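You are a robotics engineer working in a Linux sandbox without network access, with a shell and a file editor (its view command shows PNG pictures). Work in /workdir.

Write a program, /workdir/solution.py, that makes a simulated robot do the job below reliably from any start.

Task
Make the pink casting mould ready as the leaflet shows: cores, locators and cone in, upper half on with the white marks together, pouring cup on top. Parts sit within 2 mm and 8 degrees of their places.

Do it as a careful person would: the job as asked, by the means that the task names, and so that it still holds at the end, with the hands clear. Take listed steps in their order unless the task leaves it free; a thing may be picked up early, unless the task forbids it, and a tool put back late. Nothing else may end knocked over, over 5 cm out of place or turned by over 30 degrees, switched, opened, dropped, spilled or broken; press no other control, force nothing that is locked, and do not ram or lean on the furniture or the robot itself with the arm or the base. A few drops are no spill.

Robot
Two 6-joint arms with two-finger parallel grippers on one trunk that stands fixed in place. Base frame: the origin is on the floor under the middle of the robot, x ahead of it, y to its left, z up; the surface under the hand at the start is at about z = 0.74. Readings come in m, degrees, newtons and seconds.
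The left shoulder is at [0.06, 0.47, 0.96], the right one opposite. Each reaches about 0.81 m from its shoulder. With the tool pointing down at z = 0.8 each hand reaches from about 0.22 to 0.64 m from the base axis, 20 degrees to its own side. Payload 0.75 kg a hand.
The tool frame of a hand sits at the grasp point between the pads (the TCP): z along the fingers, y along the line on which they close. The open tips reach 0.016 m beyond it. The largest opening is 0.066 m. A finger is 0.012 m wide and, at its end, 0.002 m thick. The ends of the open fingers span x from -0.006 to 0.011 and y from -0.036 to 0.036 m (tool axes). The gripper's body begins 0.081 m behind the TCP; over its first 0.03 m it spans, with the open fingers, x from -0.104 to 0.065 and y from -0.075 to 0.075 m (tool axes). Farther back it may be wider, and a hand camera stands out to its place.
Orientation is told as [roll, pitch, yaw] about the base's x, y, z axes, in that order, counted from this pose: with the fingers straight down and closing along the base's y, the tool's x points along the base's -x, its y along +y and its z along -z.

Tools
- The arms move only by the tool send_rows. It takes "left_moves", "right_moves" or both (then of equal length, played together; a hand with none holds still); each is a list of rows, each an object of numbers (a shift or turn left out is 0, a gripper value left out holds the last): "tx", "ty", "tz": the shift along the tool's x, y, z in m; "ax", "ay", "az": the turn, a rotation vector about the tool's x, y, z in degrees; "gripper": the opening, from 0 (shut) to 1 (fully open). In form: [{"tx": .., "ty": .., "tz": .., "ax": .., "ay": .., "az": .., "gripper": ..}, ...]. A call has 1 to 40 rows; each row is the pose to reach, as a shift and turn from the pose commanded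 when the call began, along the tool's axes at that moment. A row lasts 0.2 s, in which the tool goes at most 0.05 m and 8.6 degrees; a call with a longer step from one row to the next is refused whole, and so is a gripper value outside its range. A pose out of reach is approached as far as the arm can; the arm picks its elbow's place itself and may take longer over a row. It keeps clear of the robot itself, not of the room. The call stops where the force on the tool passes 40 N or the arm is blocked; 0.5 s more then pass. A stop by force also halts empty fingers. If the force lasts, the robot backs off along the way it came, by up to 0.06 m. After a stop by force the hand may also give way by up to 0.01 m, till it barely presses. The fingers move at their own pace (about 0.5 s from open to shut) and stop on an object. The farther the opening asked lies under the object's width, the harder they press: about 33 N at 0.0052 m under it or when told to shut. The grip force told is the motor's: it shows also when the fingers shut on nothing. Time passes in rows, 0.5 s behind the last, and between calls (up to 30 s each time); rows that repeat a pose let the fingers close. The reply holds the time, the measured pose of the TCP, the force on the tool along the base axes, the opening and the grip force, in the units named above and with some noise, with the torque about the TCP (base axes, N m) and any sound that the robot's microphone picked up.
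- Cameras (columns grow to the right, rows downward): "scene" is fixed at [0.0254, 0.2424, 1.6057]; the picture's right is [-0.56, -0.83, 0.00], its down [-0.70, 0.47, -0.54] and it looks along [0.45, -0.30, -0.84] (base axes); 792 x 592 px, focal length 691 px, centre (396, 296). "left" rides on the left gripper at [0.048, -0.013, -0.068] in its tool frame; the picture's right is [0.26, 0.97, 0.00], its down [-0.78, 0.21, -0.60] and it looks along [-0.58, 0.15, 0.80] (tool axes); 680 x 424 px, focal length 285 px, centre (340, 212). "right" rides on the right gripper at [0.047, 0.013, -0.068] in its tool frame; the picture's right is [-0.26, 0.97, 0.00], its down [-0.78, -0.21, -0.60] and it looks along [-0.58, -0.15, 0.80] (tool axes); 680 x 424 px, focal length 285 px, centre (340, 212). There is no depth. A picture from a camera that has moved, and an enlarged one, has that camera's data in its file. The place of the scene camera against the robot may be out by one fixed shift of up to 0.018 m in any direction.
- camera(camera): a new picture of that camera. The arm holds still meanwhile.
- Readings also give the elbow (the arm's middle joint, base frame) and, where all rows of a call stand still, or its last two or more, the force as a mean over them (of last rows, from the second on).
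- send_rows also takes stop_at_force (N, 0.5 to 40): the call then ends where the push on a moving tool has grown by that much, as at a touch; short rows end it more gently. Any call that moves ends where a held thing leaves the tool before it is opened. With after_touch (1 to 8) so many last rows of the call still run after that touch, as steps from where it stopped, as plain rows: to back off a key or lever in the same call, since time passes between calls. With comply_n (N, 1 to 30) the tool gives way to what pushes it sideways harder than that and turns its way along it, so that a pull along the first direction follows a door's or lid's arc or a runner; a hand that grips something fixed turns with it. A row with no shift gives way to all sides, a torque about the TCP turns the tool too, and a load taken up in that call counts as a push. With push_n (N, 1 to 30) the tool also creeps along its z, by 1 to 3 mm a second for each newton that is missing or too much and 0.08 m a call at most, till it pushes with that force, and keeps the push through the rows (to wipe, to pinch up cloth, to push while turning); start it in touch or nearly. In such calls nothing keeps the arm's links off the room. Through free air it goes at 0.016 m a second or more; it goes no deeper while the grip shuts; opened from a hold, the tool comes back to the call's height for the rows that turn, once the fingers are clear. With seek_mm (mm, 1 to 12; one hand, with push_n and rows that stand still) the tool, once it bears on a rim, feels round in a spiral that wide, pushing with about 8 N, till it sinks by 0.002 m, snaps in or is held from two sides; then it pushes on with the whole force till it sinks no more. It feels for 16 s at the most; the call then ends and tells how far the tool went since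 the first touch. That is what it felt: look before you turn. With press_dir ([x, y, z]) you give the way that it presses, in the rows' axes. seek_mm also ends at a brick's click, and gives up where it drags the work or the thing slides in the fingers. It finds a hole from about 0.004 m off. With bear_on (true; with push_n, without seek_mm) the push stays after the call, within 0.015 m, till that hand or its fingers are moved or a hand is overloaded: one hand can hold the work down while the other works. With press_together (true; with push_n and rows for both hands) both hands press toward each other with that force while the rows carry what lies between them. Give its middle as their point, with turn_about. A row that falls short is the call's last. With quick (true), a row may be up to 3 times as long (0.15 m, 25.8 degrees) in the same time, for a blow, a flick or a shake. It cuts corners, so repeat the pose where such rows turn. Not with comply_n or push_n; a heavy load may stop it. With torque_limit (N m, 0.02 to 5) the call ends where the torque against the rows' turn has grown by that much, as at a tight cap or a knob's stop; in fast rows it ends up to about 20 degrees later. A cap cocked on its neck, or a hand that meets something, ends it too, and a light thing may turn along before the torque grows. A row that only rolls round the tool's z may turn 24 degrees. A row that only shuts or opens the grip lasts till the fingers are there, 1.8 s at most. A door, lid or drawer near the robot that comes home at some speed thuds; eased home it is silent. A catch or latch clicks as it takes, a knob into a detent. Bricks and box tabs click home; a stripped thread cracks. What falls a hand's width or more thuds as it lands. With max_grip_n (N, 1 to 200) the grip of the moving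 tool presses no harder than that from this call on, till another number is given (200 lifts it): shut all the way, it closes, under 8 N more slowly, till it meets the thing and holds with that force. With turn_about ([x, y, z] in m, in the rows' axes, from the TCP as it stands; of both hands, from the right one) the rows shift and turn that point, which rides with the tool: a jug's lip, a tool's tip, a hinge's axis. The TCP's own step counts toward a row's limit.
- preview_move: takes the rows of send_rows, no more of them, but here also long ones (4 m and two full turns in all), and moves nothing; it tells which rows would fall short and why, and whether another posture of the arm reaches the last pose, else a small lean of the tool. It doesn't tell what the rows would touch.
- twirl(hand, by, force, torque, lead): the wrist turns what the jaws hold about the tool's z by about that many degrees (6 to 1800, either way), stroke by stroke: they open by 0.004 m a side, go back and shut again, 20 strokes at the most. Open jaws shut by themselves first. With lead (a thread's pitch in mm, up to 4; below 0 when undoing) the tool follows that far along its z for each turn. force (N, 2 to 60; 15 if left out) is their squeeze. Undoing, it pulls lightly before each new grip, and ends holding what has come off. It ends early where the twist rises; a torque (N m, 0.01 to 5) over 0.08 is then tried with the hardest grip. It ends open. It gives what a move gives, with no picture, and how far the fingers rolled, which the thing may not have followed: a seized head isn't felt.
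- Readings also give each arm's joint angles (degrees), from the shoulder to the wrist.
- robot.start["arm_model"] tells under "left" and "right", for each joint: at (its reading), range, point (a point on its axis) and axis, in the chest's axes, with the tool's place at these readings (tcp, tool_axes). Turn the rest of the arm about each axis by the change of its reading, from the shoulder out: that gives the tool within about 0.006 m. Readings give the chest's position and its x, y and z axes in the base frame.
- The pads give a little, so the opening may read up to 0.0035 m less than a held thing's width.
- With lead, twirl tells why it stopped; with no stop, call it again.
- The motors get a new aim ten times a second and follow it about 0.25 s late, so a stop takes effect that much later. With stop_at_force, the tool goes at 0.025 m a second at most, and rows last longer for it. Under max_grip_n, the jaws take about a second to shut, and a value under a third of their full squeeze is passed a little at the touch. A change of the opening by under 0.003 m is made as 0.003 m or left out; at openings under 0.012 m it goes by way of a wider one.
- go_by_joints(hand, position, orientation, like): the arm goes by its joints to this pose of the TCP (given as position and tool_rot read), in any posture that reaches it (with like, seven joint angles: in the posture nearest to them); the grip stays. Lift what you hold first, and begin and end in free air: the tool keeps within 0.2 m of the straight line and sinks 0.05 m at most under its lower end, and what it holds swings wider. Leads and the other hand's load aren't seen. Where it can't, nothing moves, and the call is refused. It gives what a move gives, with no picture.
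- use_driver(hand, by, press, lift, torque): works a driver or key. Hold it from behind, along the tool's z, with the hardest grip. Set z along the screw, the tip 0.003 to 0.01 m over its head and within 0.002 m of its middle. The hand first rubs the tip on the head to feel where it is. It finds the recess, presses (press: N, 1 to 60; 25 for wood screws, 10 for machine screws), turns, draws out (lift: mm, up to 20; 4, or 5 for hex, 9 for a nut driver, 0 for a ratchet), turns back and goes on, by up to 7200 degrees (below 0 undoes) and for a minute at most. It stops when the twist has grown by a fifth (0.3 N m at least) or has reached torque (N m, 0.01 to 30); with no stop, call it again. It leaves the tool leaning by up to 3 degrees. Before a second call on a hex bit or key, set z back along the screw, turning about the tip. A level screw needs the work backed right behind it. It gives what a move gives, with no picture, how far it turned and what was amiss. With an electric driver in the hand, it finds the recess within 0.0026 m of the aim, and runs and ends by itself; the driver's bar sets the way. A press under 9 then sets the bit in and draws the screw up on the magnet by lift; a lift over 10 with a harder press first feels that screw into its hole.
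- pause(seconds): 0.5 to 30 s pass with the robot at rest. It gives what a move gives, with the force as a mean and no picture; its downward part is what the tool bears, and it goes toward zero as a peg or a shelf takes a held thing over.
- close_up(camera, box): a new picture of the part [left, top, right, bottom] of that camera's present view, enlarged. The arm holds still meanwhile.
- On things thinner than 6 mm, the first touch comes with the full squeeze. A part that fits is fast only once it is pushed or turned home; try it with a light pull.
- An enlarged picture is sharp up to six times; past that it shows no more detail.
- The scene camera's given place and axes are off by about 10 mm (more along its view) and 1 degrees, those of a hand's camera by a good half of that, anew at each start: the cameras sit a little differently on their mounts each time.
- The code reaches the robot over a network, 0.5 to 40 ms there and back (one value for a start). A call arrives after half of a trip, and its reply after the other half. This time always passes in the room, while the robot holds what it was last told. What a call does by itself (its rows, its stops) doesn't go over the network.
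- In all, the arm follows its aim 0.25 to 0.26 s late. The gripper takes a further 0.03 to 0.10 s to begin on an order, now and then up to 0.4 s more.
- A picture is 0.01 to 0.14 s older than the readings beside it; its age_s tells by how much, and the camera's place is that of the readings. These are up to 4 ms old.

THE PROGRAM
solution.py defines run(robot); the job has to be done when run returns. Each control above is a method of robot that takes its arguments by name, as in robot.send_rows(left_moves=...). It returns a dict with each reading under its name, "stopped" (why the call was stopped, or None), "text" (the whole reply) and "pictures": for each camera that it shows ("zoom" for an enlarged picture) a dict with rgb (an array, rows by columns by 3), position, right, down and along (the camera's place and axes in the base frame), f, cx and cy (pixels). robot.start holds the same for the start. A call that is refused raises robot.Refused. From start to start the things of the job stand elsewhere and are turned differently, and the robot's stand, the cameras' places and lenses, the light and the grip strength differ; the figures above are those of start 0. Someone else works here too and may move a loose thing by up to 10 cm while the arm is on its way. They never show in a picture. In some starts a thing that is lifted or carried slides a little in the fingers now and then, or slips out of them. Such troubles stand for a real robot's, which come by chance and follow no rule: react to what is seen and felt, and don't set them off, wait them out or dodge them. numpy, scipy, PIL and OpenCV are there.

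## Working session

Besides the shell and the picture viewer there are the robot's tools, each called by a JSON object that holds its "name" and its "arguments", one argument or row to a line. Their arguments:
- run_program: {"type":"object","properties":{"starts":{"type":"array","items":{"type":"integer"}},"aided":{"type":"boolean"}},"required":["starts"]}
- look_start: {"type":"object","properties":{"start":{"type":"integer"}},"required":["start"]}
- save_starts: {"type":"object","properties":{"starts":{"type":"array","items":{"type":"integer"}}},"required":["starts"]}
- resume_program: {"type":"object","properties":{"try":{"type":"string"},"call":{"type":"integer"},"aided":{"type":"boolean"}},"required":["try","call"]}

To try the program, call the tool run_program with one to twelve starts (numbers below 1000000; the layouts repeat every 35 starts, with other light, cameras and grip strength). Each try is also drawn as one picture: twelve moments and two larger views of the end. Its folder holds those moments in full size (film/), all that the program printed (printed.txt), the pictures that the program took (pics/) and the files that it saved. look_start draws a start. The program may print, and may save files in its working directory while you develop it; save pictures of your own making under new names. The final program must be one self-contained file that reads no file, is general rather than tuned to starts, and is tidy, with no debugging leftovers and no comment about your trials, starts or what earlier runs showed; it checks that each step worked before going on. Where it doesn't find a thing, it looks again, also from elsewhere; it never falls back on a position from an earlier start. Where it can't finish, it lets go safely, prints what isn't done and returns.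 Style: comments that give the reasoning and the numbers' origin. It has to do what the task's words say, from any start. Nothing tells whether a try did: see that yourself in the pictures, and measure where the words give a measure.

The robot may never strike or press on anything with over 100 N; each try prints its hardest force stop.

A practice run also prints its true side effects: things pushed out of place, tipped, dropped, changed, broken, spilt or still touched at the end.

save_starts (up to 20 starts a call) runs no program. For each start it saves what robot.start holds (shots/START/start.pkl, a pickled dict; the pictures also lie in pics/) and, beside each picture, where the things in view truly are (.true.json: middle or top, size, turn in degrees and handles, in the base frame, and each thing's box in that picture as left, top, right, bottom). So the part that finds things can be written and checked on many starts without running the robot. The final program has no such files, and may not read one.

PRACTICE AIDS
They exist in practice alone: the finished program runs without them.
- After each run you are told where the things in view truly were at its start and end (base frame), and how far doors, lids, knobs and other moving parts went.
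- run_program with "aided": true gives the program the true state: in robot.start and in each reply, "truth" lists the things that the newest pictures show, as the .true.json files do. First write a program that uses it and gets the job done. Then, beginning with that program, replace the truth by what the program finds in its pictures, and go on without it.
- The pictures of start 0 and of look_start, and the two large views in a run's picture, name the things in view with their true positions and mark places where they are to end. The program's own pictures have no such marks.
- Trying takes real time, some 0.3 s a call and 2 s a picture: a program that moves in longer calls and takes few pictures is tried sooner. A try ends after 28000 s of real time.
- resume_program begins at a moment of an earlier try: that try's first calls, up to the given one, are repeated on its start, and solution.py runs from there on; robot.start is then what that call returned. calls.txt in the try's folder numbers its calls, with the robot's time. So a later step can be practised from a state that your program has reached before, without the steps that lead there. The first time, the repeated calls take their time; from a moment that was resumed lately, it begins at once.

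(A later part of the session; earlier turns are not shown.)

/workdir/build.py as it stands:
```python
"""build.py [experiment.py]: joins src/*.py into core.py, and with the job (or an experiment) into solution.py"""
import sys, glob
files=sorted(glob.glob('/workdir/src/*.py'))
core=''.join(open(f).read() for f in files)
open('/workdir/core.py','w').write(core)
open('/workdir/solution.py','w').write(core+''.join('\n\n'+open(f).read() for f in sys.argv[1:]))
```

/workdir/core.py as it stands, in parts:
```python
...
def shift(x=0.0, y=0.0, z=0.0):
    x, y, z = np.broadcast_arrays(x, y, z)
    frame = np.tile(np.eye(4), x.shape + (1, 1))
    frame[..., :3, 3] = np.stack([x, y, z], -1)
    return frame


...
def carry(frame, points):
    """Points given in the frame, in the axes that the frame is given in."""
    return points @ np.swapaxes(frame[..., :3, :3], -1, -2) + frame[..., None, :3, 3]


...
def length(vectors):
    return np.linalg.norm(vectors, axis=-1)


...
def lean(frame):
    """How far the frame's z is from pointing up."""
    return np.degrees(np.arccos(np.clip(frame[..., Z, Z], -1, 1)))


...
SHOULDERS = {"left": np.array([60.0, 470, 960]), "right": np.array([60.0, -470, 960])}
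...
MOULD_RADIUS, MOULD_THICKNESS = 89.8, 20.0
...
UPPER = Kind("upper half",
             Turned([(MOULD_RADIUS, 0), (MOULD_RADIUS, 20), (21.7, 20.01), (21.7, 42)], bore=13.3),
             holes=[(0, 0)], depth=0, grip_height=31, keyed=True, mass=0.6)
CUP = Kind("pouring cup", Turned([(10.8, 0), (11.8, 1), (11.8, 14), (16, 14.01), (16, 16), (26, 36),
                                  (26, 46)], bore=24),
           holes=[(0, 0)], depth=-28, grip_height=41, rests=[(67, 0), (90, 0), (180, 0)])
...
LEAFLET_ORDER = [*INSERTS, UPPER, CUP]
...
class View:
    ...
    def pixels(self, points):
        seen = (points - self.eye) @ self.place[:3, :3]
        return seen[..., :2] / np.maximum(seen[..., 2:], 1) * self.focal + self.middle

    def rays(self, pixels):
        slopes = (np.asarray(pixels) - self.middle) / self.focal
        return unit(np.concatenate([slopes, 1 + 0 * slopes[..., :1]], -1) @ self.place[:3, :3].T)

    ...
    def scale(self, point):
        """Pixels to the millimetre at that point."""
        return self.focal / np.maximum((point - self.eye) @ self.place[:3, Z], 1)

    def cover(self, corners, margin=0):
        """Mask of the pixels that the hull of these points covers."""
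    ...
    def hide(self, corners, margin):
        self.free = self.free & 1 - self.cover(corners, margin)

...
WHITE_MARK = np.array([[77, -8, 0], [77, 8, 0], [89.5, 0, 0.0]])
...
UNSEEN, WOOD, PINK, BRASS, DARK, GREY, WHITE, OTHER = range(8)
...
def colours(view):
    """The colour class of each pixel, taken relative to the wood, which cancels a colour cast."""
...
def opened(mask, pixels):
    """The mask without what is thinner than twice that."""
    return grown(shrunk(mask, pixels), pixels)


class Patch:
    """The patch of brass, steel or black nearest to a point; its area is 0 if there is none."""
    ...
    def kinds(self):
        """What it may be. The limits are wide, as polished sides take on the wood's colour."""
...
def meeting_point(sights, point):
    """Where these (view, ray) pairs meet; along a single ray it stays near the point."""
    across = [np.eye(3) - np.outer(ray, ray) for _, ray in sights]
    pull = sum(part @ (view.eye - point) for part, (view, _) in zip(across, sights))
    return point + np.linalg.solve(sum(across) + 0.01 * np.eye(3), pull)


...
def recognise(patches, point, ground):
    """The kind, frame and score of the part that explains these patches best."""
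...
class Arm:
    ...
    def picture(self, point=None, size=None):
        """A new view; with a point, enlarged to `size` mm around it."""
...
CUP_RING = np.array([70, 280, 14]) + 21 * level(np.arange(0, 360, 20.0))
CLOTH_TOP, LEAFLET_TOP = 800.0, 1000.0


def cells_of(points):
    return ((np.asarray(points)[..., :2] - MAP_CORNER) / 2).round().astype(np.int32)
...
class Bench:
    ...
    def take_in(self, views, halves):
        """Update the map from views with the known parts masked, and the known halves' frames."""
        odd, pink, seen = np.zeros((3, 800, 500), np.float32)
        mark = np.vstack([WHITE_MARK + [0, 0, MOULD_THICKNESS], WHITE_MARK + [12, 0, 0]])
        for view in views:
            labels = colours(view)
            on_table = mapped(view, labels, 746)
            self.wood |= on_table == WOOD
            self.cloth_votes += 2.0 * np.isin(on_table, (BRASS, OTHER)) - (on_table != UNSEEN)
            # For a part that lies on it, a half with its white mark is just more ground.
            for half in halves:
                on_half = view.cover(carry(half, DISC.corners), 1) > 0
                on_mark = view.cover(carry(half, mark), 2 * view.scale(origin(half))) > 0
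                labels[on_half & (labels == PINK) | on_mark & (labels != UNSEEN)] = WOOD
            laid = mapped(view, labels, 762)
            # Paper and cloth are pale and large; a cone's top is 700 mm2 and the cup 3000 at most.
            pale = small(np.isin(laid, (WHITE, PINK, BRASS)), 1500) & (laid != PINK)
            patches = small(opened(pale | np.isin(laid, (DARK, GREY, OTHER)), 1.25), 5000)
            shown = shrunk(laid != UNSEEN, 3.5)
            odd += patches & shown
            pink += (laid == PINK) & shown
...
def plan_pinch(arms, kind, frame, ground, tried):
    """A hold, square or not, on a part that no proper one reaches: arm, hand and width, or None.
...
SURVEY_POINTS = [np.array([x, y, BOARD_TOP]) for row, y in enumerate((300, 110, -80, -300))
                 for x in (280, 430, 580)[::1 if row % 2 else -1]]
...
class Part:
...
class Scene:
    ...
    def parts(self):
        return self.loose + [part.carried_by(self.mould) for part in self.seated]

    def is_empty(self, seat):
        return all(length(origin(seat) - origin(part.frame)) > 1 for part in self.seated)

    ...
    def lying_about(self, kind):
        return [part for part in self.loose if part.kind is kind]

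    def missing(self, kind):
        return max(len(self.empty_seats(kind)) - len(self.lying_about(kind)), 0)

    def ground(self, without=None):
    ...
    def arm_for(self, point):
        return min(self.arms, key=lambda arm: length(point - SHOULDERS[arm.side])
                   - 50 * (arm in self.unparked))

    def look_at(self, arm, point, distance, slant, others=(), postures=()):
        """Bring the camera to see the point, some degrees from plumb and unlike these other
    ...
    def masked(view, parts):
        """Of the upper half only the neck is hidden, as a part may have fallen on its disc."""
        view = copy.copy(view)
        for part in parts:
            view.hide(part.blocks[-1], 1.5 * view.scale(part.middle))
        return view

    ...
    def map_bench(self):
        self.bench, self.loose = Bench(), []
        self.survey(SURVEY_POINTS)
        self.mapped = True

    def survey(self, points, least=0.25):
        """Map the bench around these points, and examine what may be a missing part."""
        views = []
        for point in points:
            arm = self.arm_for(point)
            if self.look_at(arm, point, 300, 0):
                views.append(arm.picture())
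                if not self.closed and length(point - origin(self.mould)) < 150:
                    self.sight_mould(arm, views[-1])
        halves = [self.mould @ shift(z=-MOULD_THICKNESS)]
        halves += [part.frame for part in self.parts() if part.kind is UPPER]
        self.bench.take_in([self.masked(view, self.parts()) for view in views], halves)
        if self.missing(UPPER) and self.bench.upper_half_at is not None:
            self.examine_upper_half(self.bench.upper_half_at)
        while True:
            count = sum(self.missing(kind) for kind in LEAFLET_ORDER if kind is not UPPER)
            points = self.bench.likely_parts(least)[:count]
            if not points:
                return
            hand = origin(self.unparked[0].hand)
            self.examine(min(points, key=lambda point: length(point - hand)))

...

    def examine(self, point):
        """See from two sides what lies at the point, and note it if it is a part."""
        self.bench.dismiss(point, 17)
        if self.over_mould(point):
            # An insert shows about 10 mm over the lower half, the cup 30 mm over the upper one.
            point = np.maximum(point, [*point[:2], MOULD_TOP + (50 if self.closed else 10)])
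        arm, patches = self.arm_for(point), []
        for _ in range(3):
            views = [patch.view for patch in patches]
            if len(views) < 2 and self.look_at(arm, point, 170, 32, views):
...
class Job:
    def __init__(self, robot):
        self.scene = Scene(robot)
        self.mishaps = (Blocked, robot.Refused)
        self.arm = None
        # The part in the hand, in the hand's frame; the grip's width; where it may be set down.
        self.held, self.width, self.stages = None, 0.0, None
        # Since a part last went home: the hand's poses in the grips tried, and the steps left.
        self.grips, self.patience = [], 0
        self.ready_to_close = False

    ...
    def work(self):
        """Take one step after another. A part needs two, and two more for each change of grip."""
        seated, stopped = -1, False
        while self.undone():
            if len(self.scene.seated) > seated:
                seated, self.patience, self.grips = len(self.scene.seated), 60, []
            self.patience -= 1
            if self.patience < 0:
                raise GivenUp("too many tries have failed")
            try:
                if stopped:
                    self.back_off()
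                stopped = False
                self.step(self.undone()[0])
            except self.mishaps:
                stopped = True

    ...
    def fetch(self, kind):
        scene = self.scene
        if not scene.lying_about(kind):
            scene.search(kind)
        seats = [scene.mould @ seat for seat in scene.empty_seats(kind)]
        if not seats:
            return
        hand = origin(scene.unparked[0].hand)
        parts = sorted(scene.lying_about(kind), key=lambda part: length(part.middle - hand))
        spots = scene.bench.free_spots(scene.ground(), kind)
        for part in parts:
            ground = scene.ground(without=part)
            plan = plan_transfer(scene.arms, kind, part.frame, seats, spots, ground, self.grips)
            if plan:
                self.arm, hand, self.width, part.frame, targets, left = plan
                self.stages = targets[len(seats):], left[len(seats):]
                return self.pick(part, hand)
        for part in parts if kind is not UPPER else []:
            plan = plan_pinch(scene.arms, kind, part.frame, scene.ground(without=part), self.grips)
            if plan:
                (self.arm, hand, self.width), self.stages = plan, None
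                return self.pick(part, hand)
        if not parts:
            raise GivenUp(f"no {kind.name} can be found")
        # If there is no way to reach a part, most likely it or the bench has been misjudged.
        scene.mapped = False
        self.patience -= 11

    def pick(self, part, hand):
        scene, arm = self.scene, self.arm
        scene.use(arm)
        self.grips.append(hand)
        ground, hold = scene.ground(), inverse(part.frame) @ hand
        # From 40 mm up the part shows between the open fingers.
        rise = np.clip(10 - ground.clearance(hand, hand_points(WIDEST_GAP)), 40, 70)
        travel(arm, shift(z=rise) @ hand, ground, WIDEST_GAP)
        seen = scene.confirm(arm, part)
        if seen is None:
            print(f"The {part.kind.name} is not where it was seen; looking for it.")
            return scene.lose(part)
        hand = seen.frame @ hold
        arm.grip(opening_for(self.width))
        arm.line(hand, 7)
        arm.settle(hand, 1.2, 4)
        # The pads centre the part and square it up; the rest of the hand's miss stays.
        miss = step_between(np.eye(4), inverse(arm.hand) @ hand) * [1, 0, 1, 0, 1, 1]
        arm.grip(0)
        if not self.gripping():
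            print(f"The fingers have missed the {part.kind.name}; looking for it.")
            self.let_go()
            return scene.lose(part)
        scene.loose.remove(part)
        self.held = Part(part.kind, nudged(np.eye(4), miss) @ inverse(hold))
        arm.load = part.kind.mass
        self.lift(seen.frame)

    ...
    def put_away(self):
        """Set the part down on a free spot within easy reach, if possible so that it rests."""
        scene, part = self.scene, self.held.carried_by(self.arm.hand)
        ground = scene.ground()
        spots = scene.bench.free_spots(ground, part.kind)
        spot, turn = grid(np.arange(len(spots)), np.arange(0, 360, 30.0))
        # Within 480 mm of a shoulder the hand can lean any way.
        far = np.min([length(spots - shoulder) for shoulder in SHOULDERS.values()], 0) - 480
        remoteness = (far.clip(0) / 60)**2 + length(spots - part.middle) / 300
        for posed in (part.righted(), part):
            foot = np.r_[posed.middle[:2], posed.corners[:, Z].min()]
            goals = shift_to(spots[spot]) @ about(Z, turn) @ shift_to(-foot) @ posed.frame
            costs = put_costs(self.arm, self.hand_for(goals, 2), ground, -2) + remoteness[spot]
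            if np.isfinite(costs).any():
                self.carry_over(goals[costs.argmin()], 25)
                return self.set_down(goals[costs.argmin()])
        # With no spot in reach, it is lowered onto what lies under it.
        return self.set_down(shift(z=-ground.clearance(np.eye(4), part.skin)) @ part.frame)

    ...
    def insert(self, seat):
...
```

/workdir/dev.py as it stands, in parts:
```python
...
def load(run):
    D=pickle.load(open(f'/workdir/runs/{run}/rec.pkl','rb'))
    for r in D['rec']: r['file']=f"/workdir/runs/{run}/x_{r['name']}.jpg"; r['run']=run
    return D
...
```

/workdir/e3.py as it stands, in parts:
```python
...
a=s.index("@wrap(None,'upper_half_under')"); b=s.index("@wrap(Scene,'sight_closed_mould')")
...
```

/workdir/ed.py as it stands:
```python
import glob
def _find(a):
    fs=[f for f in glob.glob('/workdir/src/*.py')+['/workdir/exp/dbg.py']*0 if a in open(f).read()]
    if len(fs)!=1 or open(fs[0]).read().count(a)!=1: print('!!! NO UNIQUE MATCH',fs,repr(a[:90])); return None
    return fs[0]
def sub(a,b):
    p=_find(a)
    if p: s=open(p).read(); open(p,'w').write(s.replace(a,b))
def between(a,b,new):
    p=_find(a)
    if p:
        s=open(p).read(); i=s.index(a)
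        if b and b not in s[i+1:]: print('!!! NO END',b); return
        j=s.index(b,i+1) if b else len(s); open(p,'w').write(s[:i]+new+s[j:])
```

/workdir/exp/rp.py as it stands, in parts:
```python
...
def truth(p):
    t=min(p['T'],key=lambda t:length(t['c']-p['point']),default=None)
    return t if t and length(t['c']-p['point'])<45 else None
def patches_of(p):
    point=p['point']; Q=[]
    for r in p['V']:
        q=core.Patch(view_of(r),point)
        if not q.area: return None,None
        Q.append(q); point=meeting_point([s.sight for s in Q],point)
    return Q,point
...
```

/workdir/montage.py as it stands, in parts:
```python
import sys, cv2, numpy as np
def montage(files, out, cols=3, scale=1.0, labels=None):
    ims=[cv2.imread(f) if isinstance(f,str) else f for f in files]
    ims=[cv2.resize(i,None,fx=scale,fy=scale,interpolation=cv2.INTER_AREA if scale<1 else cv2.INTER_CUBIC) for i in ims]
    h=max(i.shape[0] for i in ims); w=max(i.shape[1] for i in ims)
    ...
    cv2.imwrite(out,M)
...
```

View /workdir/v/m.png

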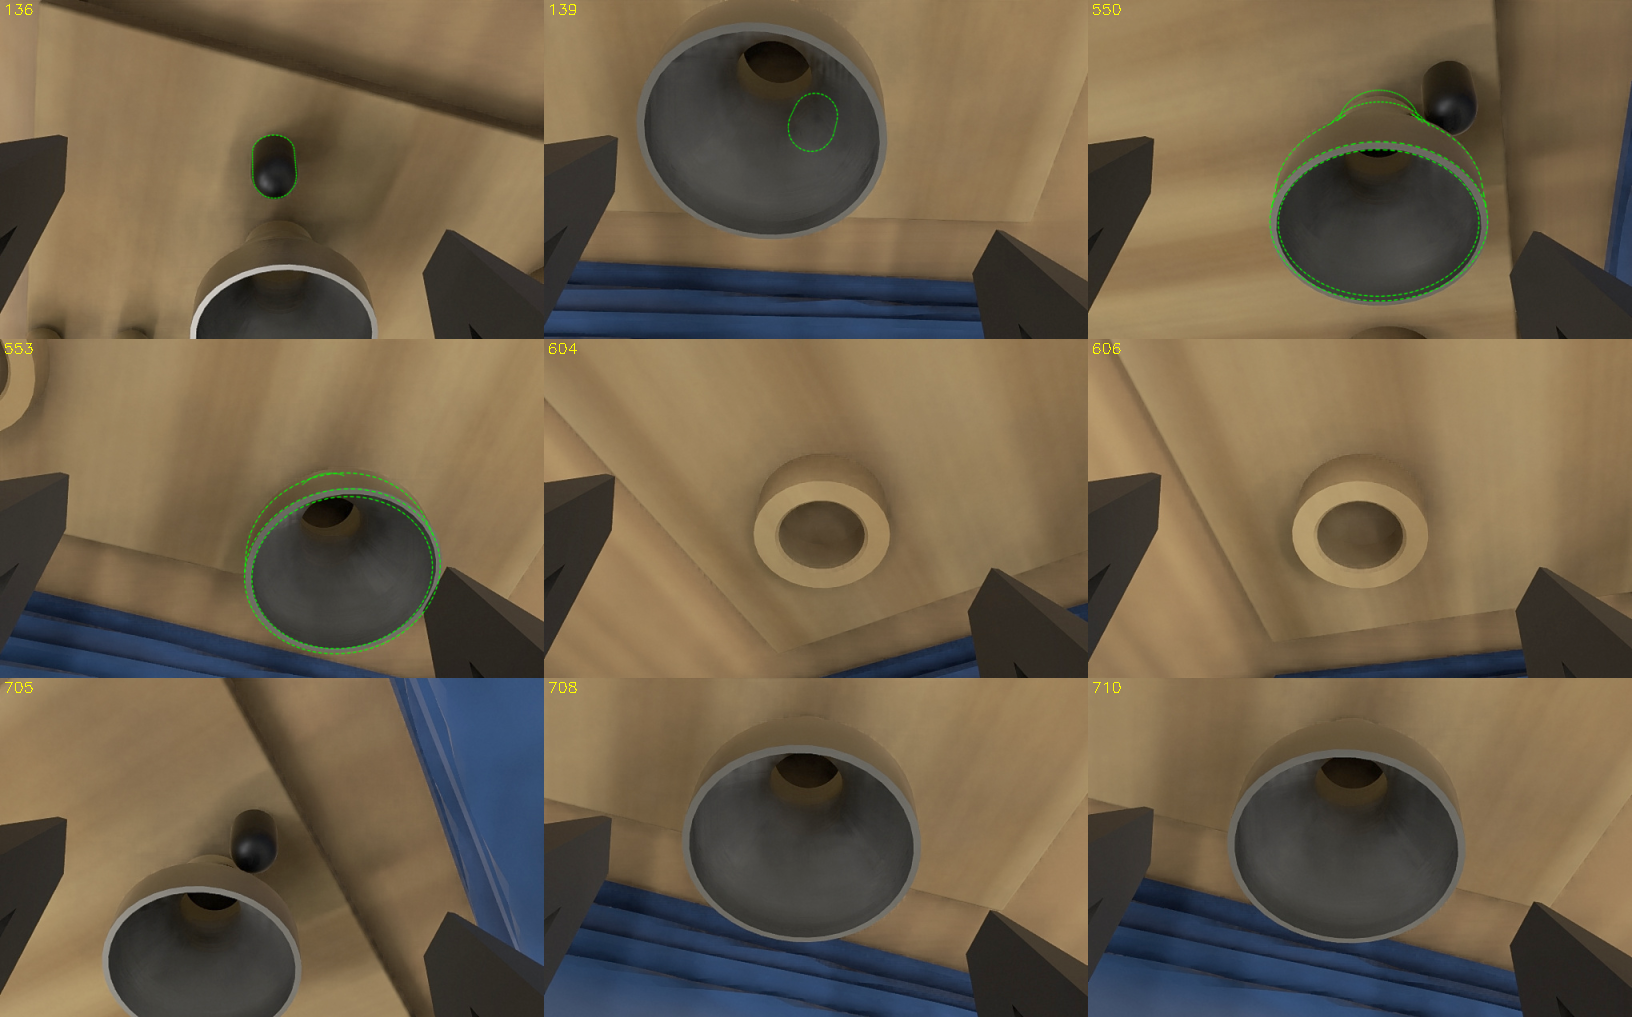

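```bash
cd /workdir && cat > /tmp/t.py <<'EOF'
from dev import *
R=load('034_start126')['rec']; last={}
for r in R:
    for t in r['truth']:
        c=np.array(t['centre'])*1000
        if t['name']=='pouring cup' or t['name']=='domed locator' and c[1]>200:
            if t['name'] not in last or length(c-last[t['name']][1])>1.5: print(r['name'],t['name'],c,t['tilt'],'prev seen at',last.get(t['name'],[0])[0])
            last[t['name']]=(r['name'],c)
EOF
./py /tmp/t.py; grep -E "PICK|SET DOWN|INSERT|travel" runs/034_start126/log.txt | cut -c1-110 | head -50
```

```text
3 domed locator [362. 236. 762.] 0 prev seen at 0
3 pouring cup [445. 170. 775.] 0 prev seen at 0
83 pouring cup [383. 199. 775.] 0 prev seen at 81
86 pouring cup [373. 203. 775.] 0 prev seen at 83
192 domed locator [359. 247. 762.] 0 prev seen at 184
192 pouring cup [369. 226. 775.] 0 prev seen at 184
 155 PICK cone [554.  86. 752.] lean 0 left tilt 20 camdown roll -0 width 25.9 
 164 INSERT cone [ 0.  0. -6.] tilt 20 camdown
 185 SET DOWN cone [380. 160. 764.] lean 0 tilt 11
 194 PICK cone [380. 159. 764.] lean 0 left tilt 20 camdown roll -0 width 26.0 
 202 INSERT cone [ 0.  0. -6.] tilt 20 camdown
 220 PICK drop core [ 521. -146.  763.] lean 0 right tilt 5 camup roll -0 width 12.7 
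 232 INSERT drop core [-36.8  36.8 -10. ] tilt 4 camup
 247 PICK drop core [335.  58. 763.] lean 0 left tilt 10 camdown roll 0 width 12.7 
 256 INSERT drop core [ 36.8 -36.8 -10. ] tilt 10 camdown
 272 PICK drop core [371.  93. 763.] lean 0 right tilt 20 camup roll 0 width 12.7 
 284 INSERT drop core [ 36.8  36.8 -10. ] tilt 20 camup
 304 PICK drop core [477. 110. 763.] lean 0 left tilt 30 camdown roll 0 width 12.7 
 315 INSERT drop core [-36.8 -36.8 -10. ] tilt 29 camdown
 328 PICK round core [438.  56. 763.] lean 0 left tilt 10 camup roll 0 width 13.9 
 336 INSERT round core [  0. -56. -10.] tilt 9 camup
 348 PICK round core [274.  19. 751.] lean 0 right tilt 0 camdown roll 0 width 14.0 
 360 INSERT round core [ 56.   0. -10.] tilt 1 camdown
 374 PICK round core [303. 135. 763.] lean 0 right tilt 20 camdown roll 0 width 14.0 
 382 INSERT round core [-56.   0. -10.] tilt 20 camdown
 398 PICK round core [336. 143. 763.] lean 0 right tilt 25 camdown roll 0 width 14.0 
 405 INSERT round core [  0.  56. -10.] tilt 25 camdown
 421 PICK locator [393.  40. 762.] lean 0 right tilt 10 camup roll -0 width 13.9 
 430 INSERT locator [-72.4  26.3  -6. ] tilt 9 camup
 445 PICK locator [244.  87. 747.] lean 90 left tilt 40 camdown roll 0 width 13.9 
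 456 INSERT locator [-26.3 -72.4  -6. ] tilt 51 camup
 628   travel top +63 miss [-0.5  0.7  1.4] 2
 630   travel top +125 miss [-0.4 -0.3 -0.7] 1
 633   travel top +86 miss [ 0.5 -0.3 -0.4] 2
 635   travel top +46 miss [-0.2  0.7 -3.5] 1
 677   travel top +85 miss [0.3 1.5 0.1] 2
 687   travel top +59 miss [ 1.3  0.8 -0.8] 1
 722   travel top +62 miss [0.5 0.9 0.7] 2
 730   travel top +45 miss [-1.4  0.8 -1.4] 1
 741   travel top +147 miss [0.9 1.6 0.1] 1
 789   travel top +49 miss [0.1 1.3 0.6] 1
 794   travel top +70 miss [-1.  -1.1  1. ] 2
 799   travel top +57 miss [ 0.2 -0.5 -1.7] 2
```

```bash
cd /workdir && awk '$1>=505' runs/034_start132/log.txt | grep -v "seated .* True" | cut -c1-150 | sed -n '/PICK upper/,/PICK pour/p'; awk '$1>=276 && $1<=325' runs/034_start128/log.txt | grep -v "seated .* False" | cut -c1-150 | head -40
```

```text
 276 STOPPED send_rows stopped in row 5 (left hand): the held thing left the tool; the commanded pose is now the measured one
 276 TEXT ['stopped in row 5 (left hand): the held thing left the tool; the commanded pose is now the measured one']
 277 restate left [-0.1 -1.1 -1.2  0.1  0.9  0. ]
 278 NO GRIP gap 0.0
 278 LOSE drop core [391.  10. 762.] lean 24
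 278 inspect
 282   learn right [ 0.3 -0.1  0.1 -0.   0.1 -0. ] True
 285   learn right [ 0.1 -0.1  0.1 -0.1 -0.1  0. ] True
 285   seated cone True 0.98 0.98 0.1 0.2 TRUE [-0.3 -0.   0. ] t0
 285   seated drop core True 0.43 0.44 0.2 1.5 TRUE [ 1.4 -1.7  0. ] t0
 285   seated drop core True 0.50 0.53 0.4 1.1 TRUE [-2.1  1.6  0. ] t0
 285   seated drop core True 0.38 0.40 0.3 0.9 TRUE [-2.  -1.8  0. ] t0
 285 inspected True 4
 285 examine [390.6   9.5 762. ]
 290   recognise drop core [387.  18. 798.] lean 92 0.31 TRUE [ -7.1  23.5 -36.6] t90
 290 PICK drop core [387.  18. 798.] lean 88 right tilt 25 camup roll -2 width 22.0 
 293   confirm drop core 0.35 False [ 3.9 -2.5 -0.   0.   0.  -5.1] TRUE [-10.7  25.2 -36.6] t90
 293 LOSE drop core [387.  18. 798.] lean 88
 293 inspect
 295   learn right [ 0.4 -0.2 -0.3 -0.   0.1 -0. ] True
 298   learn right [-0.  -0.1 -0.3 -0.   0.   0. ] True
 298   seated cone True 0.97 0.97 0.1 0.2 TRUE [-0.4 -0.   0. ] t0
 298   seated drop core True 0.51 0.53 0.2 1.0 TRUE [ 1.4 -1.7  0. ] t0
 298   seated drop core True 0.48 0.49 0.2 0.8 TRUE [-2.2  1.6  0. ] t0
 298   seated drop core True 0.40 0.40 0.4 0.7 TRUE [-2.1 -1.8  0. ] t0
 298 inspected True 4
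 298 examine [387.   18.5 797.6]
 303   recognise drop core [400.  24. 793.] lean 82 0.33 TRUE [-19.9  18.  -32.2] t90
 303   gap 65.8
 303 PICK drop core [400.  24. 793.] lean 98 right tilt 35 camdown roll -8 width 22.0 
 306   confirm drop core 0.36 False [-2.6 -1.1 -0.3  1.5  0.2 -1. ] TRUE [-17.3  18.9 -31.9] t90
 306 LOSE drop core [400.  24. 793.] lean 98
 306 inspect
 308   learn right [-0.  -0.   0.5 -0.   0.  -0. ] True
 311   learn right [ 0.1 -0.3 -0.2 -0.   0.   0. ] True
 311   seated cone True 0.89 0.90 0.1 0.4 TRUE [-0.4  0.   0. ] t0
 311   seated drop core True 0.47 0.53 0.3 1.8 TRUE [ 1.4 -1.7  0. ] t0
 311   seated drop core True 0.44 0.47 0.2 2.0 TRUE [-2.2  1.7  0. ] t0
 311   seated drop core True 0.39 0.39 0.4 0.7 TRUE [-2.1 -1.8  0. ] t0
 311 inspected True 4
```

```bash
cd /workdir && sed -n '/PICK upper/,/PICK pour/p' runs/034_start132/log.txt | grep -v "seated .* True" | cut -c1-150 ; awk '$1>=311 && $1<=345' runs/034_start128/log.txt | grep -E "examine|recog|PICK|survey|missing|confirm" | cut -c1-130; ./py show.py 034_start128 286-293 299-306 312-316
```

```text
 487 PICK upper half [ 442. -249.  773.] lean 0 right tilt 25 camup roll -0 width 43.4 
 490   confirm upper half 0.79 True [-0.3  0.7 -0.1  0.   0.   0. ] TRUE [-0.7 -1.2  0.1] t0
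 493   settle [-0.4 -1.2 -0.3] -> [-0.5 -0.1 -0.   0.2 -0.   0.2] 1
 495   lift tq 10.3 [ 0.3  0.5 62.7  0.1  0.   0.2] 1
 495   gap 43.2
 496   held 0.72 0.72 0.72 [-0.4 -0.1  0.  -0.5  0.5 -0.1] gap 43.2 TRUE [-1.5 -0.8  0.4] t0
 496 INSERT upper half [0. 0. 0.] tilt 24 camup
 498   carried [-2.2  3.6  1.4  0.2 -0.5  0.4] tq 10.4
 499   held 0.74 0.76 0.75 [ 0.6  0.3  0.3  0.3 -0.5  0.1] gap 43.2 TRUE [ 0.7 -0.1 -0.3] t0
 501   held 0.75 0.75 0.75 [ 0.1  0.2  0.   0.1 -0.1  0.1] gap 43.2 TRUE [ 0.1 -0.2 -0.1] t1
 506   swing from [1.3 3.2 7.6] calls 5 to [-0.2  1.3 12. ]
 508 restate right [-0.3 -1.  -0.8 -0.1 -0.6 -0.5]
 509   push [ 1.4  1.4  0.3  0.1 -0.6  0.4] dt 3
 510   held 0.74 0.74 0.74 [-0.2  0.  -0.1  0.1 -0.6  0.1] gap 43.2 TRUE [ 0.3 -0.9 -0.3] t0
 510   down False [ 1.5  2.8 12.3] [ 1.   2.6 12.3  0.1  0.   0.3] [-6.0, -4.1, 1.6] TRUE [ 0.3 -0.9 -0.3] t0
 512   held 0.75 0.75 0.75 [-0.   0.  -0.  -0.  -0.1  0.1] gap 43.2 TRUE [ 0.5 -0.6 -0.7] t1
 516   swing from [1.8 1.7 5. ] calls 3 to [ 0.6 -1.8 11.2]
 518 restate right [-0.2 -1.3 -0.3 -0.6 -0.4  0.1]
 519   push [ 0.7  0.9 -0.7  0.4 -0.2 -0.3] dt 3
 522   held 0.74 0.74 0.74 [-0.8 -0.1 -0.5  0.3 -2.4  0.2] gap 43.2 TRUE [ 0.7 -0.9  0.8] t1
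 522   down False [3.9 2.6 9.2] [ 2.3  1.8  9.2  0.8  1.  -0.3] [-8.7, -9.5, 13.6] TRUE [ 0.7 -0.9  0.8] t1
 524   held 0.74 0.74 0.74 [ 0.  -0.  -0.   0.  -0.1  0.1] gap 43.2 TRUE [ 0.6 -0.5  0. ] t0
 528   swing from [ 2.2 -0.4  5.2] calls 3 to [ 0.6 -0.4 10.6]
 530 restate right [ 0.  -1.1 -0.8 -0.3 -0.3 -0.1]
 531   push [  0.1   0.2 -10.3  -0.2   0.1   0.1] dt 3
 532   held 0.74 0.74 0.74 [-0.   0.   0.   0.1  0.  -0. ] gap 43.2 TRUE [ 0.7 -0.1 -0.3] t0
 532   down True [ 0.6 -0.3  0.3] [ 0.6 -0.3  0.3 -0.   0.2 -0. ] [-2.8, -4.8, -4.7] TRUE [ 0.7 -0.1 -0.3] t0
 535 LOSE upper half [405. -20. 793.] lean 0
 541   upper [405.8 -18.4 772.3] lean 0.2 score 0.73 TRUE [ 0.2 -0.6 -0.3] t0
 541 PICK pouring cup [516. 234. 775.] lean 0 left tilt 10 camup roll -0 width 52.0 
 311 examine [399.7  24.  793.2]
 316   recognise drop core [403.  23. 794.] lean 84 0.27 TRUE [-23.3  19.  -33.2] t90
 316 survey 4 ()
 329 examine [380.  46. 762.]
 336   recognise drop core [381.  42. 761.] lean 92 0.53 TRUE [-1.5 -0.2 -0.4] t90
 336 missing {}
 336 PICK drop core [381.  42. 760.] lean 90 left tilt 1 camup roll -0 width 15.7 PINCH
 338   confirm drop core 0.53 True [-0.2 -0.   1.  -0.   0.  -0.5] TRUE [-1.4 -0.2 -0.2] t90
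```

View /workdir/v/m.png

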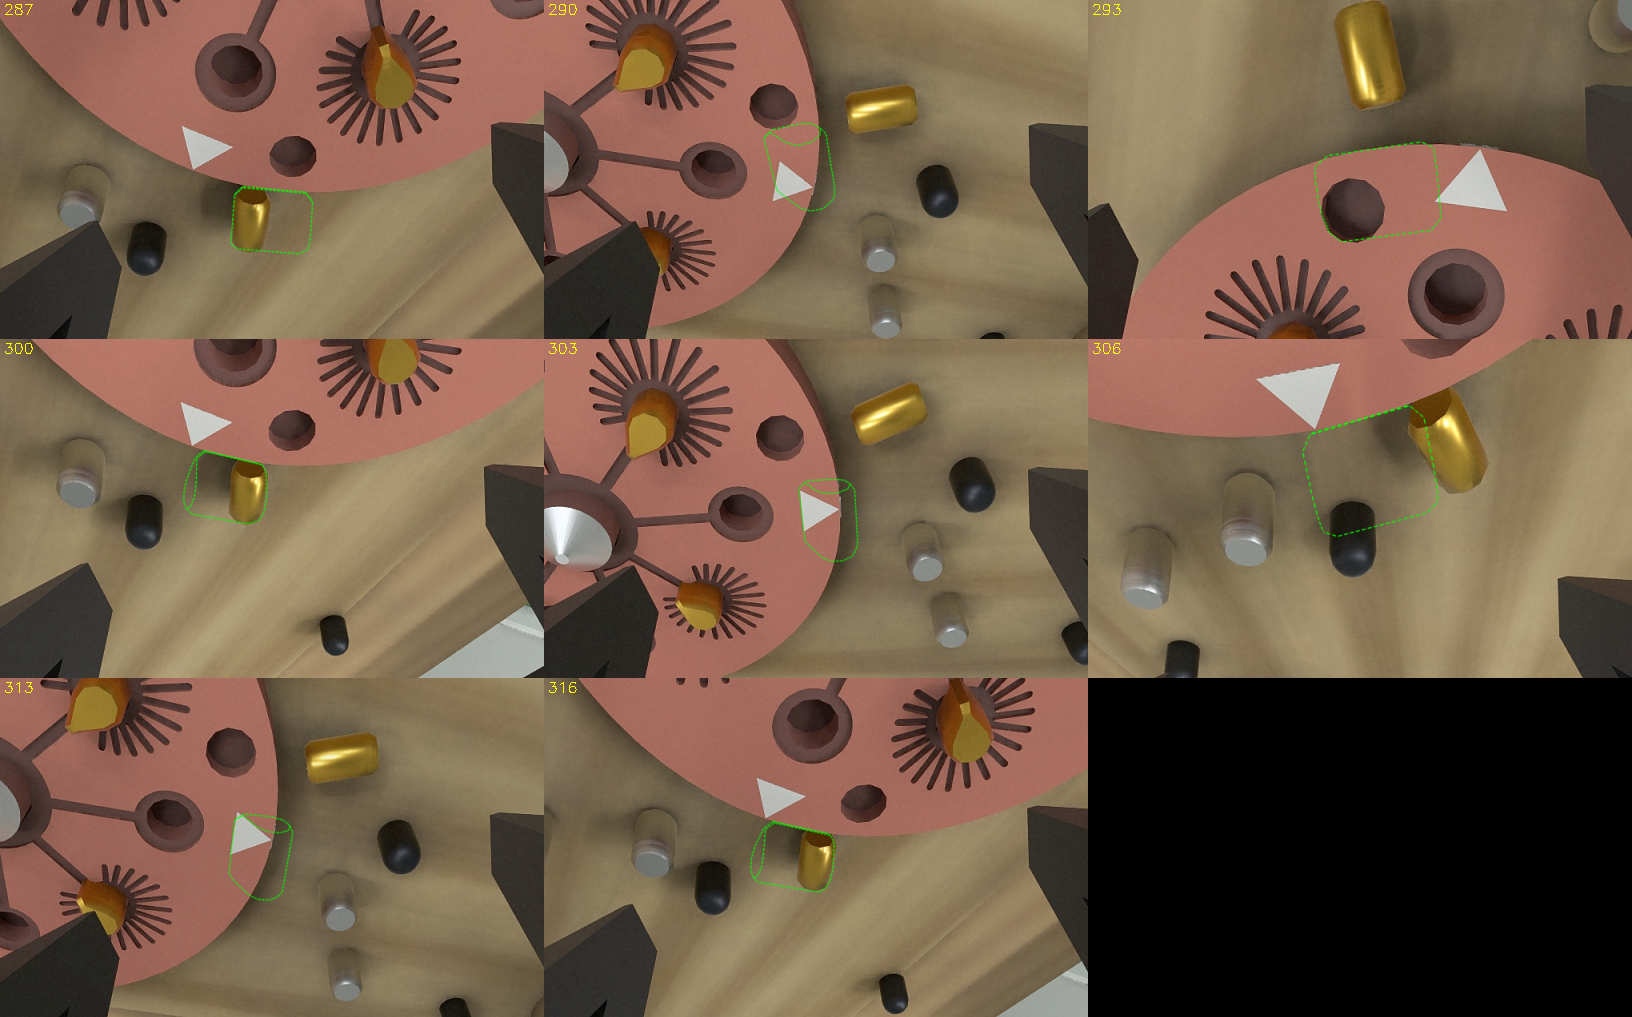

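```bash
cd /workdir && cat > /tmp/e4.py <<'EOF'
import sys; sys.path.insert(0,'/workdir')
from ed import *
between('''class Patch:''','''    def kinds(self):''','''class Patch:
    """The patch of brass, steel or black nearest to a point; its area is 0 if there is none.

    It may have to be like one from another side, where no part looks over six times as large.
    """

    def __init__(self, view, point, like=None):
        labels, scale, self.view, self.area = colours(view), view.scale(point), view, 0.0
        pixel, nearest = view.pixels(point), 22 * scale
        near = view.cover(point[None], 44 * scale) > 0
        least, most = (max(like.area / 6, 35), 6 * like.area) if like else (35, np.inf)
        for family in [like.family] if like else ([BRASS], [DARK, GREY, WHITE]):
            mask = opened(np.isin(labels, family) & near, 1.2 * scale).astype(np.uint8)
            count, numbers, stats, middles = cv2.connectedComponentsWithStats(mask)
            for number in range(1, count):
                area = stats[number, cv2.CC_STAT_AREA] / scale**2
                distance = length(middles[number] - pixel) - 0.25 * np.sqrt(area) * scale
                if least < area < most and distance < nearest:
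                    nearest, self.area, self.mask = distance, area, numbers == number
                    self.family, self.sight = family, (view, view.rays(middles[number]))
        if self.area:
            self.shares = np.bincount(labels[self.mask], minlength=8) / self.mask.sum()

    def paired(self, view, point):
        """The patches of one thing in this patch's view and in another, or None."""
        first, second = self, Patch(view, point, self)
        if not second.area:
            # This one may be just a shadow or a glint beside the part.
            second = Patch(view, point)
            first = Patch(self.view, point, second) if second.area else second
        return [first, second] if first.area else None

''')
between('''        arm, patches = self.arm_for(point), []
''','''        kind, frame, score = recognise(patches, point, self.ground())''','''        arm, views, first, patches = self.arm_for(point), [], None, None
        # A taller neighbour may hide it from one side or two.
        for _ in range(4):
            if patches or not self.look_at(arm, point, 170, 32, views):
                continue
            views.append(self.masked(arm.picture(point, 100), self.parts()))
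            if first:
                patches = first.paired(views[-1], point)
                continue
            first = Patch(views[-1], point)
            if not first.area:
                return
            point = meeting_point([first.sight], point)
        if not patches:
            return
        point = meeting_point([patch.sight for patch in patches], point)
''')
EOF
python /tmp/e4.py; python build.py exp/dbg.py; ./py exp/mkpairs.py 026 027 028 029 030 031 033 034 2>&1 | head -1; cat > exp/cup3.py <<'EOF'
from exp.rp import *
class Gd:
    def at(s,p): return np.array([740.,752.])
    def clearance(s,f,c):
        z=carry(f,c)[:,2].min(); return min(z-740,z-752,key=abs)
for i,p in enumerate(P):
    Q,_=patches_of(p)
    if Q is None: continue
    point=meeting_point([Q[0].sight],p['point'])
    N=Q[0].paired(Q[1].view,point)
    if N is None or any(abs(a.area-b.area)>0.2*a.area for a,b in zip(N,Q)):
        t=truth(p)
        s='%s/%d %s areas %d %d -> %s | old %s'%(p['run'],p['n'],t and (t['kind'],t['tilt']),Q[0].area,Q[1].area,N and [round(q.area) for q in N],p['old'][:48])
        if N:
            k,f,sc=recognise(N,meeting_point([q.sight for q in N],point),Gd())
            if k: 
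                m=Part(k,f).middle; u=min((u for u in p['T'] if u['kind']==k.name),key=lambda u:length(u['c']-m),default=None)
                s+=' | new %s lean %.0f %.2f err %s'%(k.name,lean(f),sc,u and round(length(u['c']-m),1))
        print(s,flush=True)
EOF
timeout 560 ./py exp/cup3.py
```

```text
1255
026_start50/158 None areas 4175 204 -> [4175, 1696] | old pouring cup [ 195. -212.  798.] lean 90 0.11 TRU | new pouring cup lean 64 0.10 err 525.2
026_start57/108 ('pouring cup', 0) areas 62 2057 -> [1880, 2058] | old pouring cup [487. 162. 776.] lean 1 0.61 TRUE [- | new pouring cup lean 1 0.61 err 1.6
026_start61/105 ('pouring cup', 0) areas 2571 55 -> [2572, 1586] | old pouring cup [475. 208. 774.] lean 0 0.61 TRUE [  | new pouring cup lean 0 0.61 err 1.0
029_start64/116 ('pouring cup', 0) areas 161 1402 -> None | old locator [478. 203. 772.] lean 88 0.15 TRUE [  53
029_start69/480 ('round core', 0) areas 2056 122 -> None | old round core [471. 212. 762.] lean 1 0.73 TRUE [ 2
030_start76/104 ('pouring cup', 0) areas 49 2341 -> [2099, 2341] | old pouring cup [464. 221. 775.] lean 1 0.59 TRUE [- | new pouring cup lean 1 0.58 err 0.4
030_start78/93 ('pouring cup', 0) areas 2137 98 -> [2138, 1762] | old pouring cup [454. 221. 783.] lean 60 0.28 TRUE [ | new pouring cup lean 0 0.54 err 3.0
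033_start113/89 ('pouring cup', 0) areas 1973 95 -> [1974, 1860] | old pouring cup [453. 222. 784.] lean 64 0.36 TRUE [ | new pouring cup lean 0 0.53 err 3.0
033_start113/552 ('pouring cup', 0) areas 44 2384 -> [1399, 2385] | old pouring cup [459. 217. 795.] lean 85 0.32 TRUE [ | new pouring cup lean 1 0.57 err 2.4
033_start114/102 ('pouring cup', 0) areas 55 1854 -> [1949, 1855] | old pouring cup [372. 183. 775.] lean 1 0.49 TRUE [1 | new pouring cup lean 1 0.49 err 1.4
034_start123/107 ('pouring cup', 0) areas 1428 50 -> [1428, 1823] | old pouring cup [524. 201. 777.] lean 1 0.50 TRUE [- | new pouring cup lean 1 0.50 err 2.8
034_start124/99 ('pouring cup', 0) areas 64 2006 -> [1831, 2007] | old pouring cup [528. 210. 772.] lean 2 0.48 TRUE [  | new pouring cup lean 2 0.48 err 3.9
034_start126/139 ('locator', 0) areas 182 2952 -> None | old locator [371. 224. 748.] lean 14 0.25 TRUE [-6.1
034_start126/851 None areas 727 4425 -> [1201, 4425] | old pouring cup [210. 127. 791.] lean 78 0.13 TRUE [ | new pouring cup lean 78 0.14 err 207.7
034_start128/303 ('drop core', 90) areas 168 61 -> [82, 62] | old drop core [400.  24. 793.] lean 82 0.33 TRUE [-1 | new round core lean 90 0.29 err 46.3
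034_start128/316 ('drop core', 90) areas 67 153 -> [68, 75] | old drop core [403.  23. 794.] lean 84 0.27 TRUE [-2 | new round core lean 90 0.29 err 46.5
```

```bash
cd /workdir && cat > /tmp/e5.py <<'EOF'
import sys; sys.path.insert(0,'/workdir')
from ed import *
# white marks
sub('''CLOTH_TOP, LEAFLET_TOP = 800.0, 1000.0
''','''CLOTH_TOP, LEAFLET_TOP = 800.0, 1000.0
# Points around a half's white mark, which also runs down its side, in the frame of its underside.
AROUND_MARK = np.vstack([WHITE_MARK + [0, 0, MOULD_THICKNESS], WHITE_MARK + [12, 0, 0]])
''')
sub('''        mark = np.vstack([WHITE_MARK + [0, 0, MOULD_THICKNESS], WHITE_MARK + [12, 0, 0]])
''','')
sub('''view.cover(carry(half, mark), 2 *''','''view.cover(carry(half, AROUND_MARK), 2 *''')
sub('''        halves = [self.mould @ shift(z=-MOULD_THICKNESS)]
        halves += [part.frame for part in self.parts() if part.kind is UPPER]
        self.bench.take_in([self.masked(view, self.parts()) for view in views], halves)
''','''        self.bench.take_in([self.masked(view, self.parts()) for view in views], self.halves())
''')
sub('''    def is_empty(self, seat):''','''    def halves(self):
        """The frames of the known halves' undersides."""
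        uppers = [part.frame for part in self.parts() if part.kind is UPPER]
        return [self.mould @ shift(z=-MOULD_THICKNESS), *uppers]

    def is_empty(self, seat):''')
between('''        arm, views, first, patches = self.arm_for(point), [], None, None
''','''        kind, frame, score = recognise(patches, point, self.ground())''','''        patches = self.patches_at(point)
        if not patches:
            return
        point = meeting_point([patch.sight for patch in patches], point)
''')
sub('''    def examine(self, point):''','''    def patches_at(self, point):
        """How what lies at the point shows from two sides, or None; a tall part may hide a side."""
        arm, views, first = self.arm_for(point), [], None
        for _ in range(4):
            if not self.look_at(arm, point, 170, 32, views):
                continue
            view = self.masked(arm.picture(point, 100), self.parts())
            # A white mark would pass for the end of a round core.
            for half in self.halves():
                view.hide(carry(half, AROUND_MARK), 2 * view.scale(point))
            views.append(view)
            if first is None:
                first = Patch(view, point)
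                if not first.area:
                    break
                point = meeting_point([first.sight], point)
            elif pair := first.paired(view, point):
                return pair
        return None

    def examine(self, point):''')
sub('''"""See from two sides what lies at the point, and note it if it is a part."""''','''"""See what lies at the point, and note it if it is a part."""''')
sub('''        self.survey(SURVEY_POINTS)
        self.mapped = True
''','''        # A part that isn't on the map may get knocked, so any such is looked for a second time.
        for _ in range(2):
            if any(self.missing(kind) for kind in LEAFLET_ORDER):
                self.survey(SURVEY_POINTS)
        self.mapped = True
''')
# moving the cup
between('''        for part in parts if kind is not UPPER else []:
''','''        if not parts:
            raise GivenUp''','''        if kind is not UPPER and self.pinch_one_of(parts):
            return
        # The cup's rim can hide a part, or keep the fingers from it.
        if kind is not CUP and not self.cup_moved:
            self.cup_moved = True
            if self.pinch_one_of(scene.lying_about(CUP)):
                return
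''')
sub('''    def pick(self, part, hand):''','''    def pinch_one_of(self, parts):
        """Take one of these parts in any hold, so as to set it aside; False if none is in reach."""
        for part in parts:
            ground = self.scene.ground(without=part)
            plan = plan_pinch(self.scene.arms, part.kind, part.frame, ground, self.grips)
            if plan:
                (self.arm, hand, self.width), self.stages = plan, None
                self.pick(part, hand)
                return True
        return False

    def pick(self, part, hand):''')
sub('''        # Since a part last went home: the hand's poses in the grips tried, and the steps left.
        self.grips, self.patience = [], 0
''','''        # Since a part last went home: the hand's poses in the grips tried, the steps left, and
        # whether the cup has been moved out of the way.
        self.grips, self.patience, self.cup_moved = [], 0, False
''')
sub('''                seated, self.patience, self.grips = len(self.scene.seated), 60, []
''','''                seated = len(self.scene.seated)
                self.grips, self.patience, self.cup_moved = [], 60, False
''')
sub('''        # Within 480 mm of a shoulder the hand can lean any way.
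        far = np.min([length(spots - shoulder) for shoulder in SHOULDERS.values()], 0) - 480
        remoteness = (far.clip(0) / 60)**2 + length(spots - part.middle) / 300
''','''        # Within 480 mm of a shoulder the hand can lean any way. 90 mm is clear of the old place.
        far = np.min([length(spots - shoulder) for shoulder in SHOULDERS.values()], 0) - 480
        way = length((spots - part.middle)[:, :2])
        remoteness = (far.clip(0) / 60)**2 + way / 300 + 5 * (way < 90)
''')
EOF
python /tmp/e5.py; python build.py exp/dbg.py; awk 'length>100' core.py | head; sed -n '/def fetch/,/def pick/p' src/h_job.py; cat exp/sab.py | head -40
```

```text
    def fetch(self, kind):
        scene = self.scene
        if not scene.lying_about(kind):
            scene.search(kind)
        seats = [scene.mould @ seat for seat in scene.empty_seats(kind)]
        if not seats:
            return
        hand = origin(scene.unparked[0].hand)
        parts = sorted(scene.lying_about(kind), key=lambda part: length(part.middle - hand))
        spots = scene.bench.free_spots(scene.ground(), kind)
        for part in parts:
            ground = scene.ground(without=part)
            plan = plan_transfer(scene.arms, kind, part.frame, seats, spots, ground, self.grips)
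            if plan:
                self.arm, hand, self.width, part.frame, targets, left = plan
                self.stages = targets[len(seats):], left[len(seats):]
                return self.pick(part, hand)
        if kind is not UPPER and self.pinch_one_of(parts):
            return
        # The cup's rim can hide a part, or keep the fingers from it.
        if kind is not CUP and not self.cup_moved:
            self.cup_moved = True
            if self.pinch_one_of(scene.lying_about(CUP)):
                return
        if not parts:
            raise GivenUp(f"no {kind.name} can be found")
        # If there is no way to reach a part, most likely it or the bench has been misjudged.
        scene.mapped = False
        self.patience -= 11

    def pinch_one_of(self, parts):
        """Take one of these parts in any hold, so as to set it aside; False if none is in reach."""
        for part in parts:
            ground = self.scene.ground(without=part)
            plan = plan_pinch(self.scene.arms, part.kind, part.frame, ground, self.grips)
            if plan:
                (self.arm, hand, self.width), self.stages = plan, None
                self.pick(part, hand)
                return True
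        return False

    def pick(self, part, hand):
import pickle, time, traceback, functools
np.set_printoptions(precision=1,suppress=True,linewidth=200)
REC=[]; MOVES=[]; G=dict(n=0,truth=[],off=np.zeros(3)); LOG=open('log.txt','w',buffering=1)
KN={'drop core':DROP,'round core':ROUND,'domed locator':LOCATOR,'spreader cone':CONE,'upper mould half':UPPER,'pouring cup':CUP}
def log(*a): print('%4d'%G['n'],*a,file=LOG)
def say(*a):
    log(*a); G['said']=G.get('said',0)+1
    if G['said']<8 or a[0].startswith(('END','Trace','OUT')): print(G['n'],' '.join(map(str,a))[:(900 if a[0].startswith('Trace') else 90)])
BUDGET=1100
class OutOfCalls(Exception): pass
class Spy:
    def __init__(s,r):
        s.r=r; s.start=dict(r.start); s.Refused=r.Refused; P=s.start['pictures']=dict(r.start.get('pictures') or {})
        for c in ('left','right'):
            if c not in P: P[c]=r.camera(camera=c)['pictures'][c]
    def __getattr__(s,n):
        f=getattr(s.r,n)
        def g(**k):
            try: r=f(**k)
            except s.r.Refused as e: say('REFUSED',n,e); raise
            G['n']+=1
            if G['n']>BUDGET: raise OutOfCalls()
            if r.get('stopped'): (log if 'push_n' in k else say)('STOPPED',n,r['stopped'])
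            extra=[l for l in r.get('text','').split('\n') if n in('send_rows','go_by_joints') and not l.startswith(('clock','left_','right_','chest','left joints allow','right joints allow')) and 'stops so far' not in l]
            if extra: log('TEXT',extra)
            if 'truth' in r and r.get('pictures'): G['truth']=r['truth']
            return r
        return g
def wrap(owner,name):
    def deco(f):
        old=getattr(owner,name) if owner else globals()[name]
        def new(*a,**k): return f(old,*a,**k)
        setattr(owner,name,new) if owner else globals().__setitem__(name,new)
    return deco
def true_of(part):
    T=[t for t in G['truth'] if KN.get(t['name']) is part.kind]
    for t in G['truth']:
        if t['name']=='lower mould half' and 'offset' not in G and G['job'].scene.bench.board is not None: G['offset']=origin(G['job'].scene.mould)-np.array(t['centre'])*1000-[0,0,10]
    if not T: return ''
    t=min(T,key=lambda t:length(np.array(t['centre'])*1000-part.middle))
```

```bash
cd /workdir && awk '$1>=456 && $1<=480' runs/034_start126/log.txt | cut -c1-120; sed -n '468,474p' runs/034_start126/calls.txt
```

```text
 456   held 0.97 0.97 0.97 [ 0.3 -0.  -1.1  0.7 -0.7  0.8] gap 12.6 TRUE [-4.6 -1.2  0.2] t90
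 456 INSERT locator [-26.3 -72.4  -6. ] tilt 51 camup
 459   carried [ 1.  -0.9  5.2 -0.3 -0.3  0.1] tq 7.4
 460   learn left [1.5 1.6 0.2 0.1 0.1 0.2] True
 462   held 0.88 0.88 0.88 [-0.   0.  -0.2  0.1  0.9  0.1] gap 12.6 TRUE [-3.  -0.7 -1.4] t1
 463   learn left [ 0.8  0.2  0.6 -0.  -0.   0.2] True
 466   swing from [-0.4 -0.4  4.5] calls 2 to [-0.4  0.7  2.2]
 468   held 0.97 0.96 0.97 [0.  0.  0.  0.  0.4 0. ] gap 12.6 TRUE [-3.1  0.1 -1.4] t1
 468   down True [0.4 0.2 1.1] [ 0.4  0.1  1.1 -0.5  0.2  0.7] [-5.1, 4.9, 5.0] TRUE [-3.1  0.1 -1.4] t1
 472   learn left [ 0.1 -0.5  0.1  0.  -0.  -0.4] True
 472   seated locator True 0.97 0.98 0.2 0.4 TRUE [-2.   0.1  0. ] t0
 472 survey 12 (0.25,)
468 715.9 s close_up
469 717.1 s send_rows
470 718.0 s send_rows
471 719.8 s send_rows
472 719.8 s camera
473 724.5 s send_rows
474 725.2 s send_rows
```

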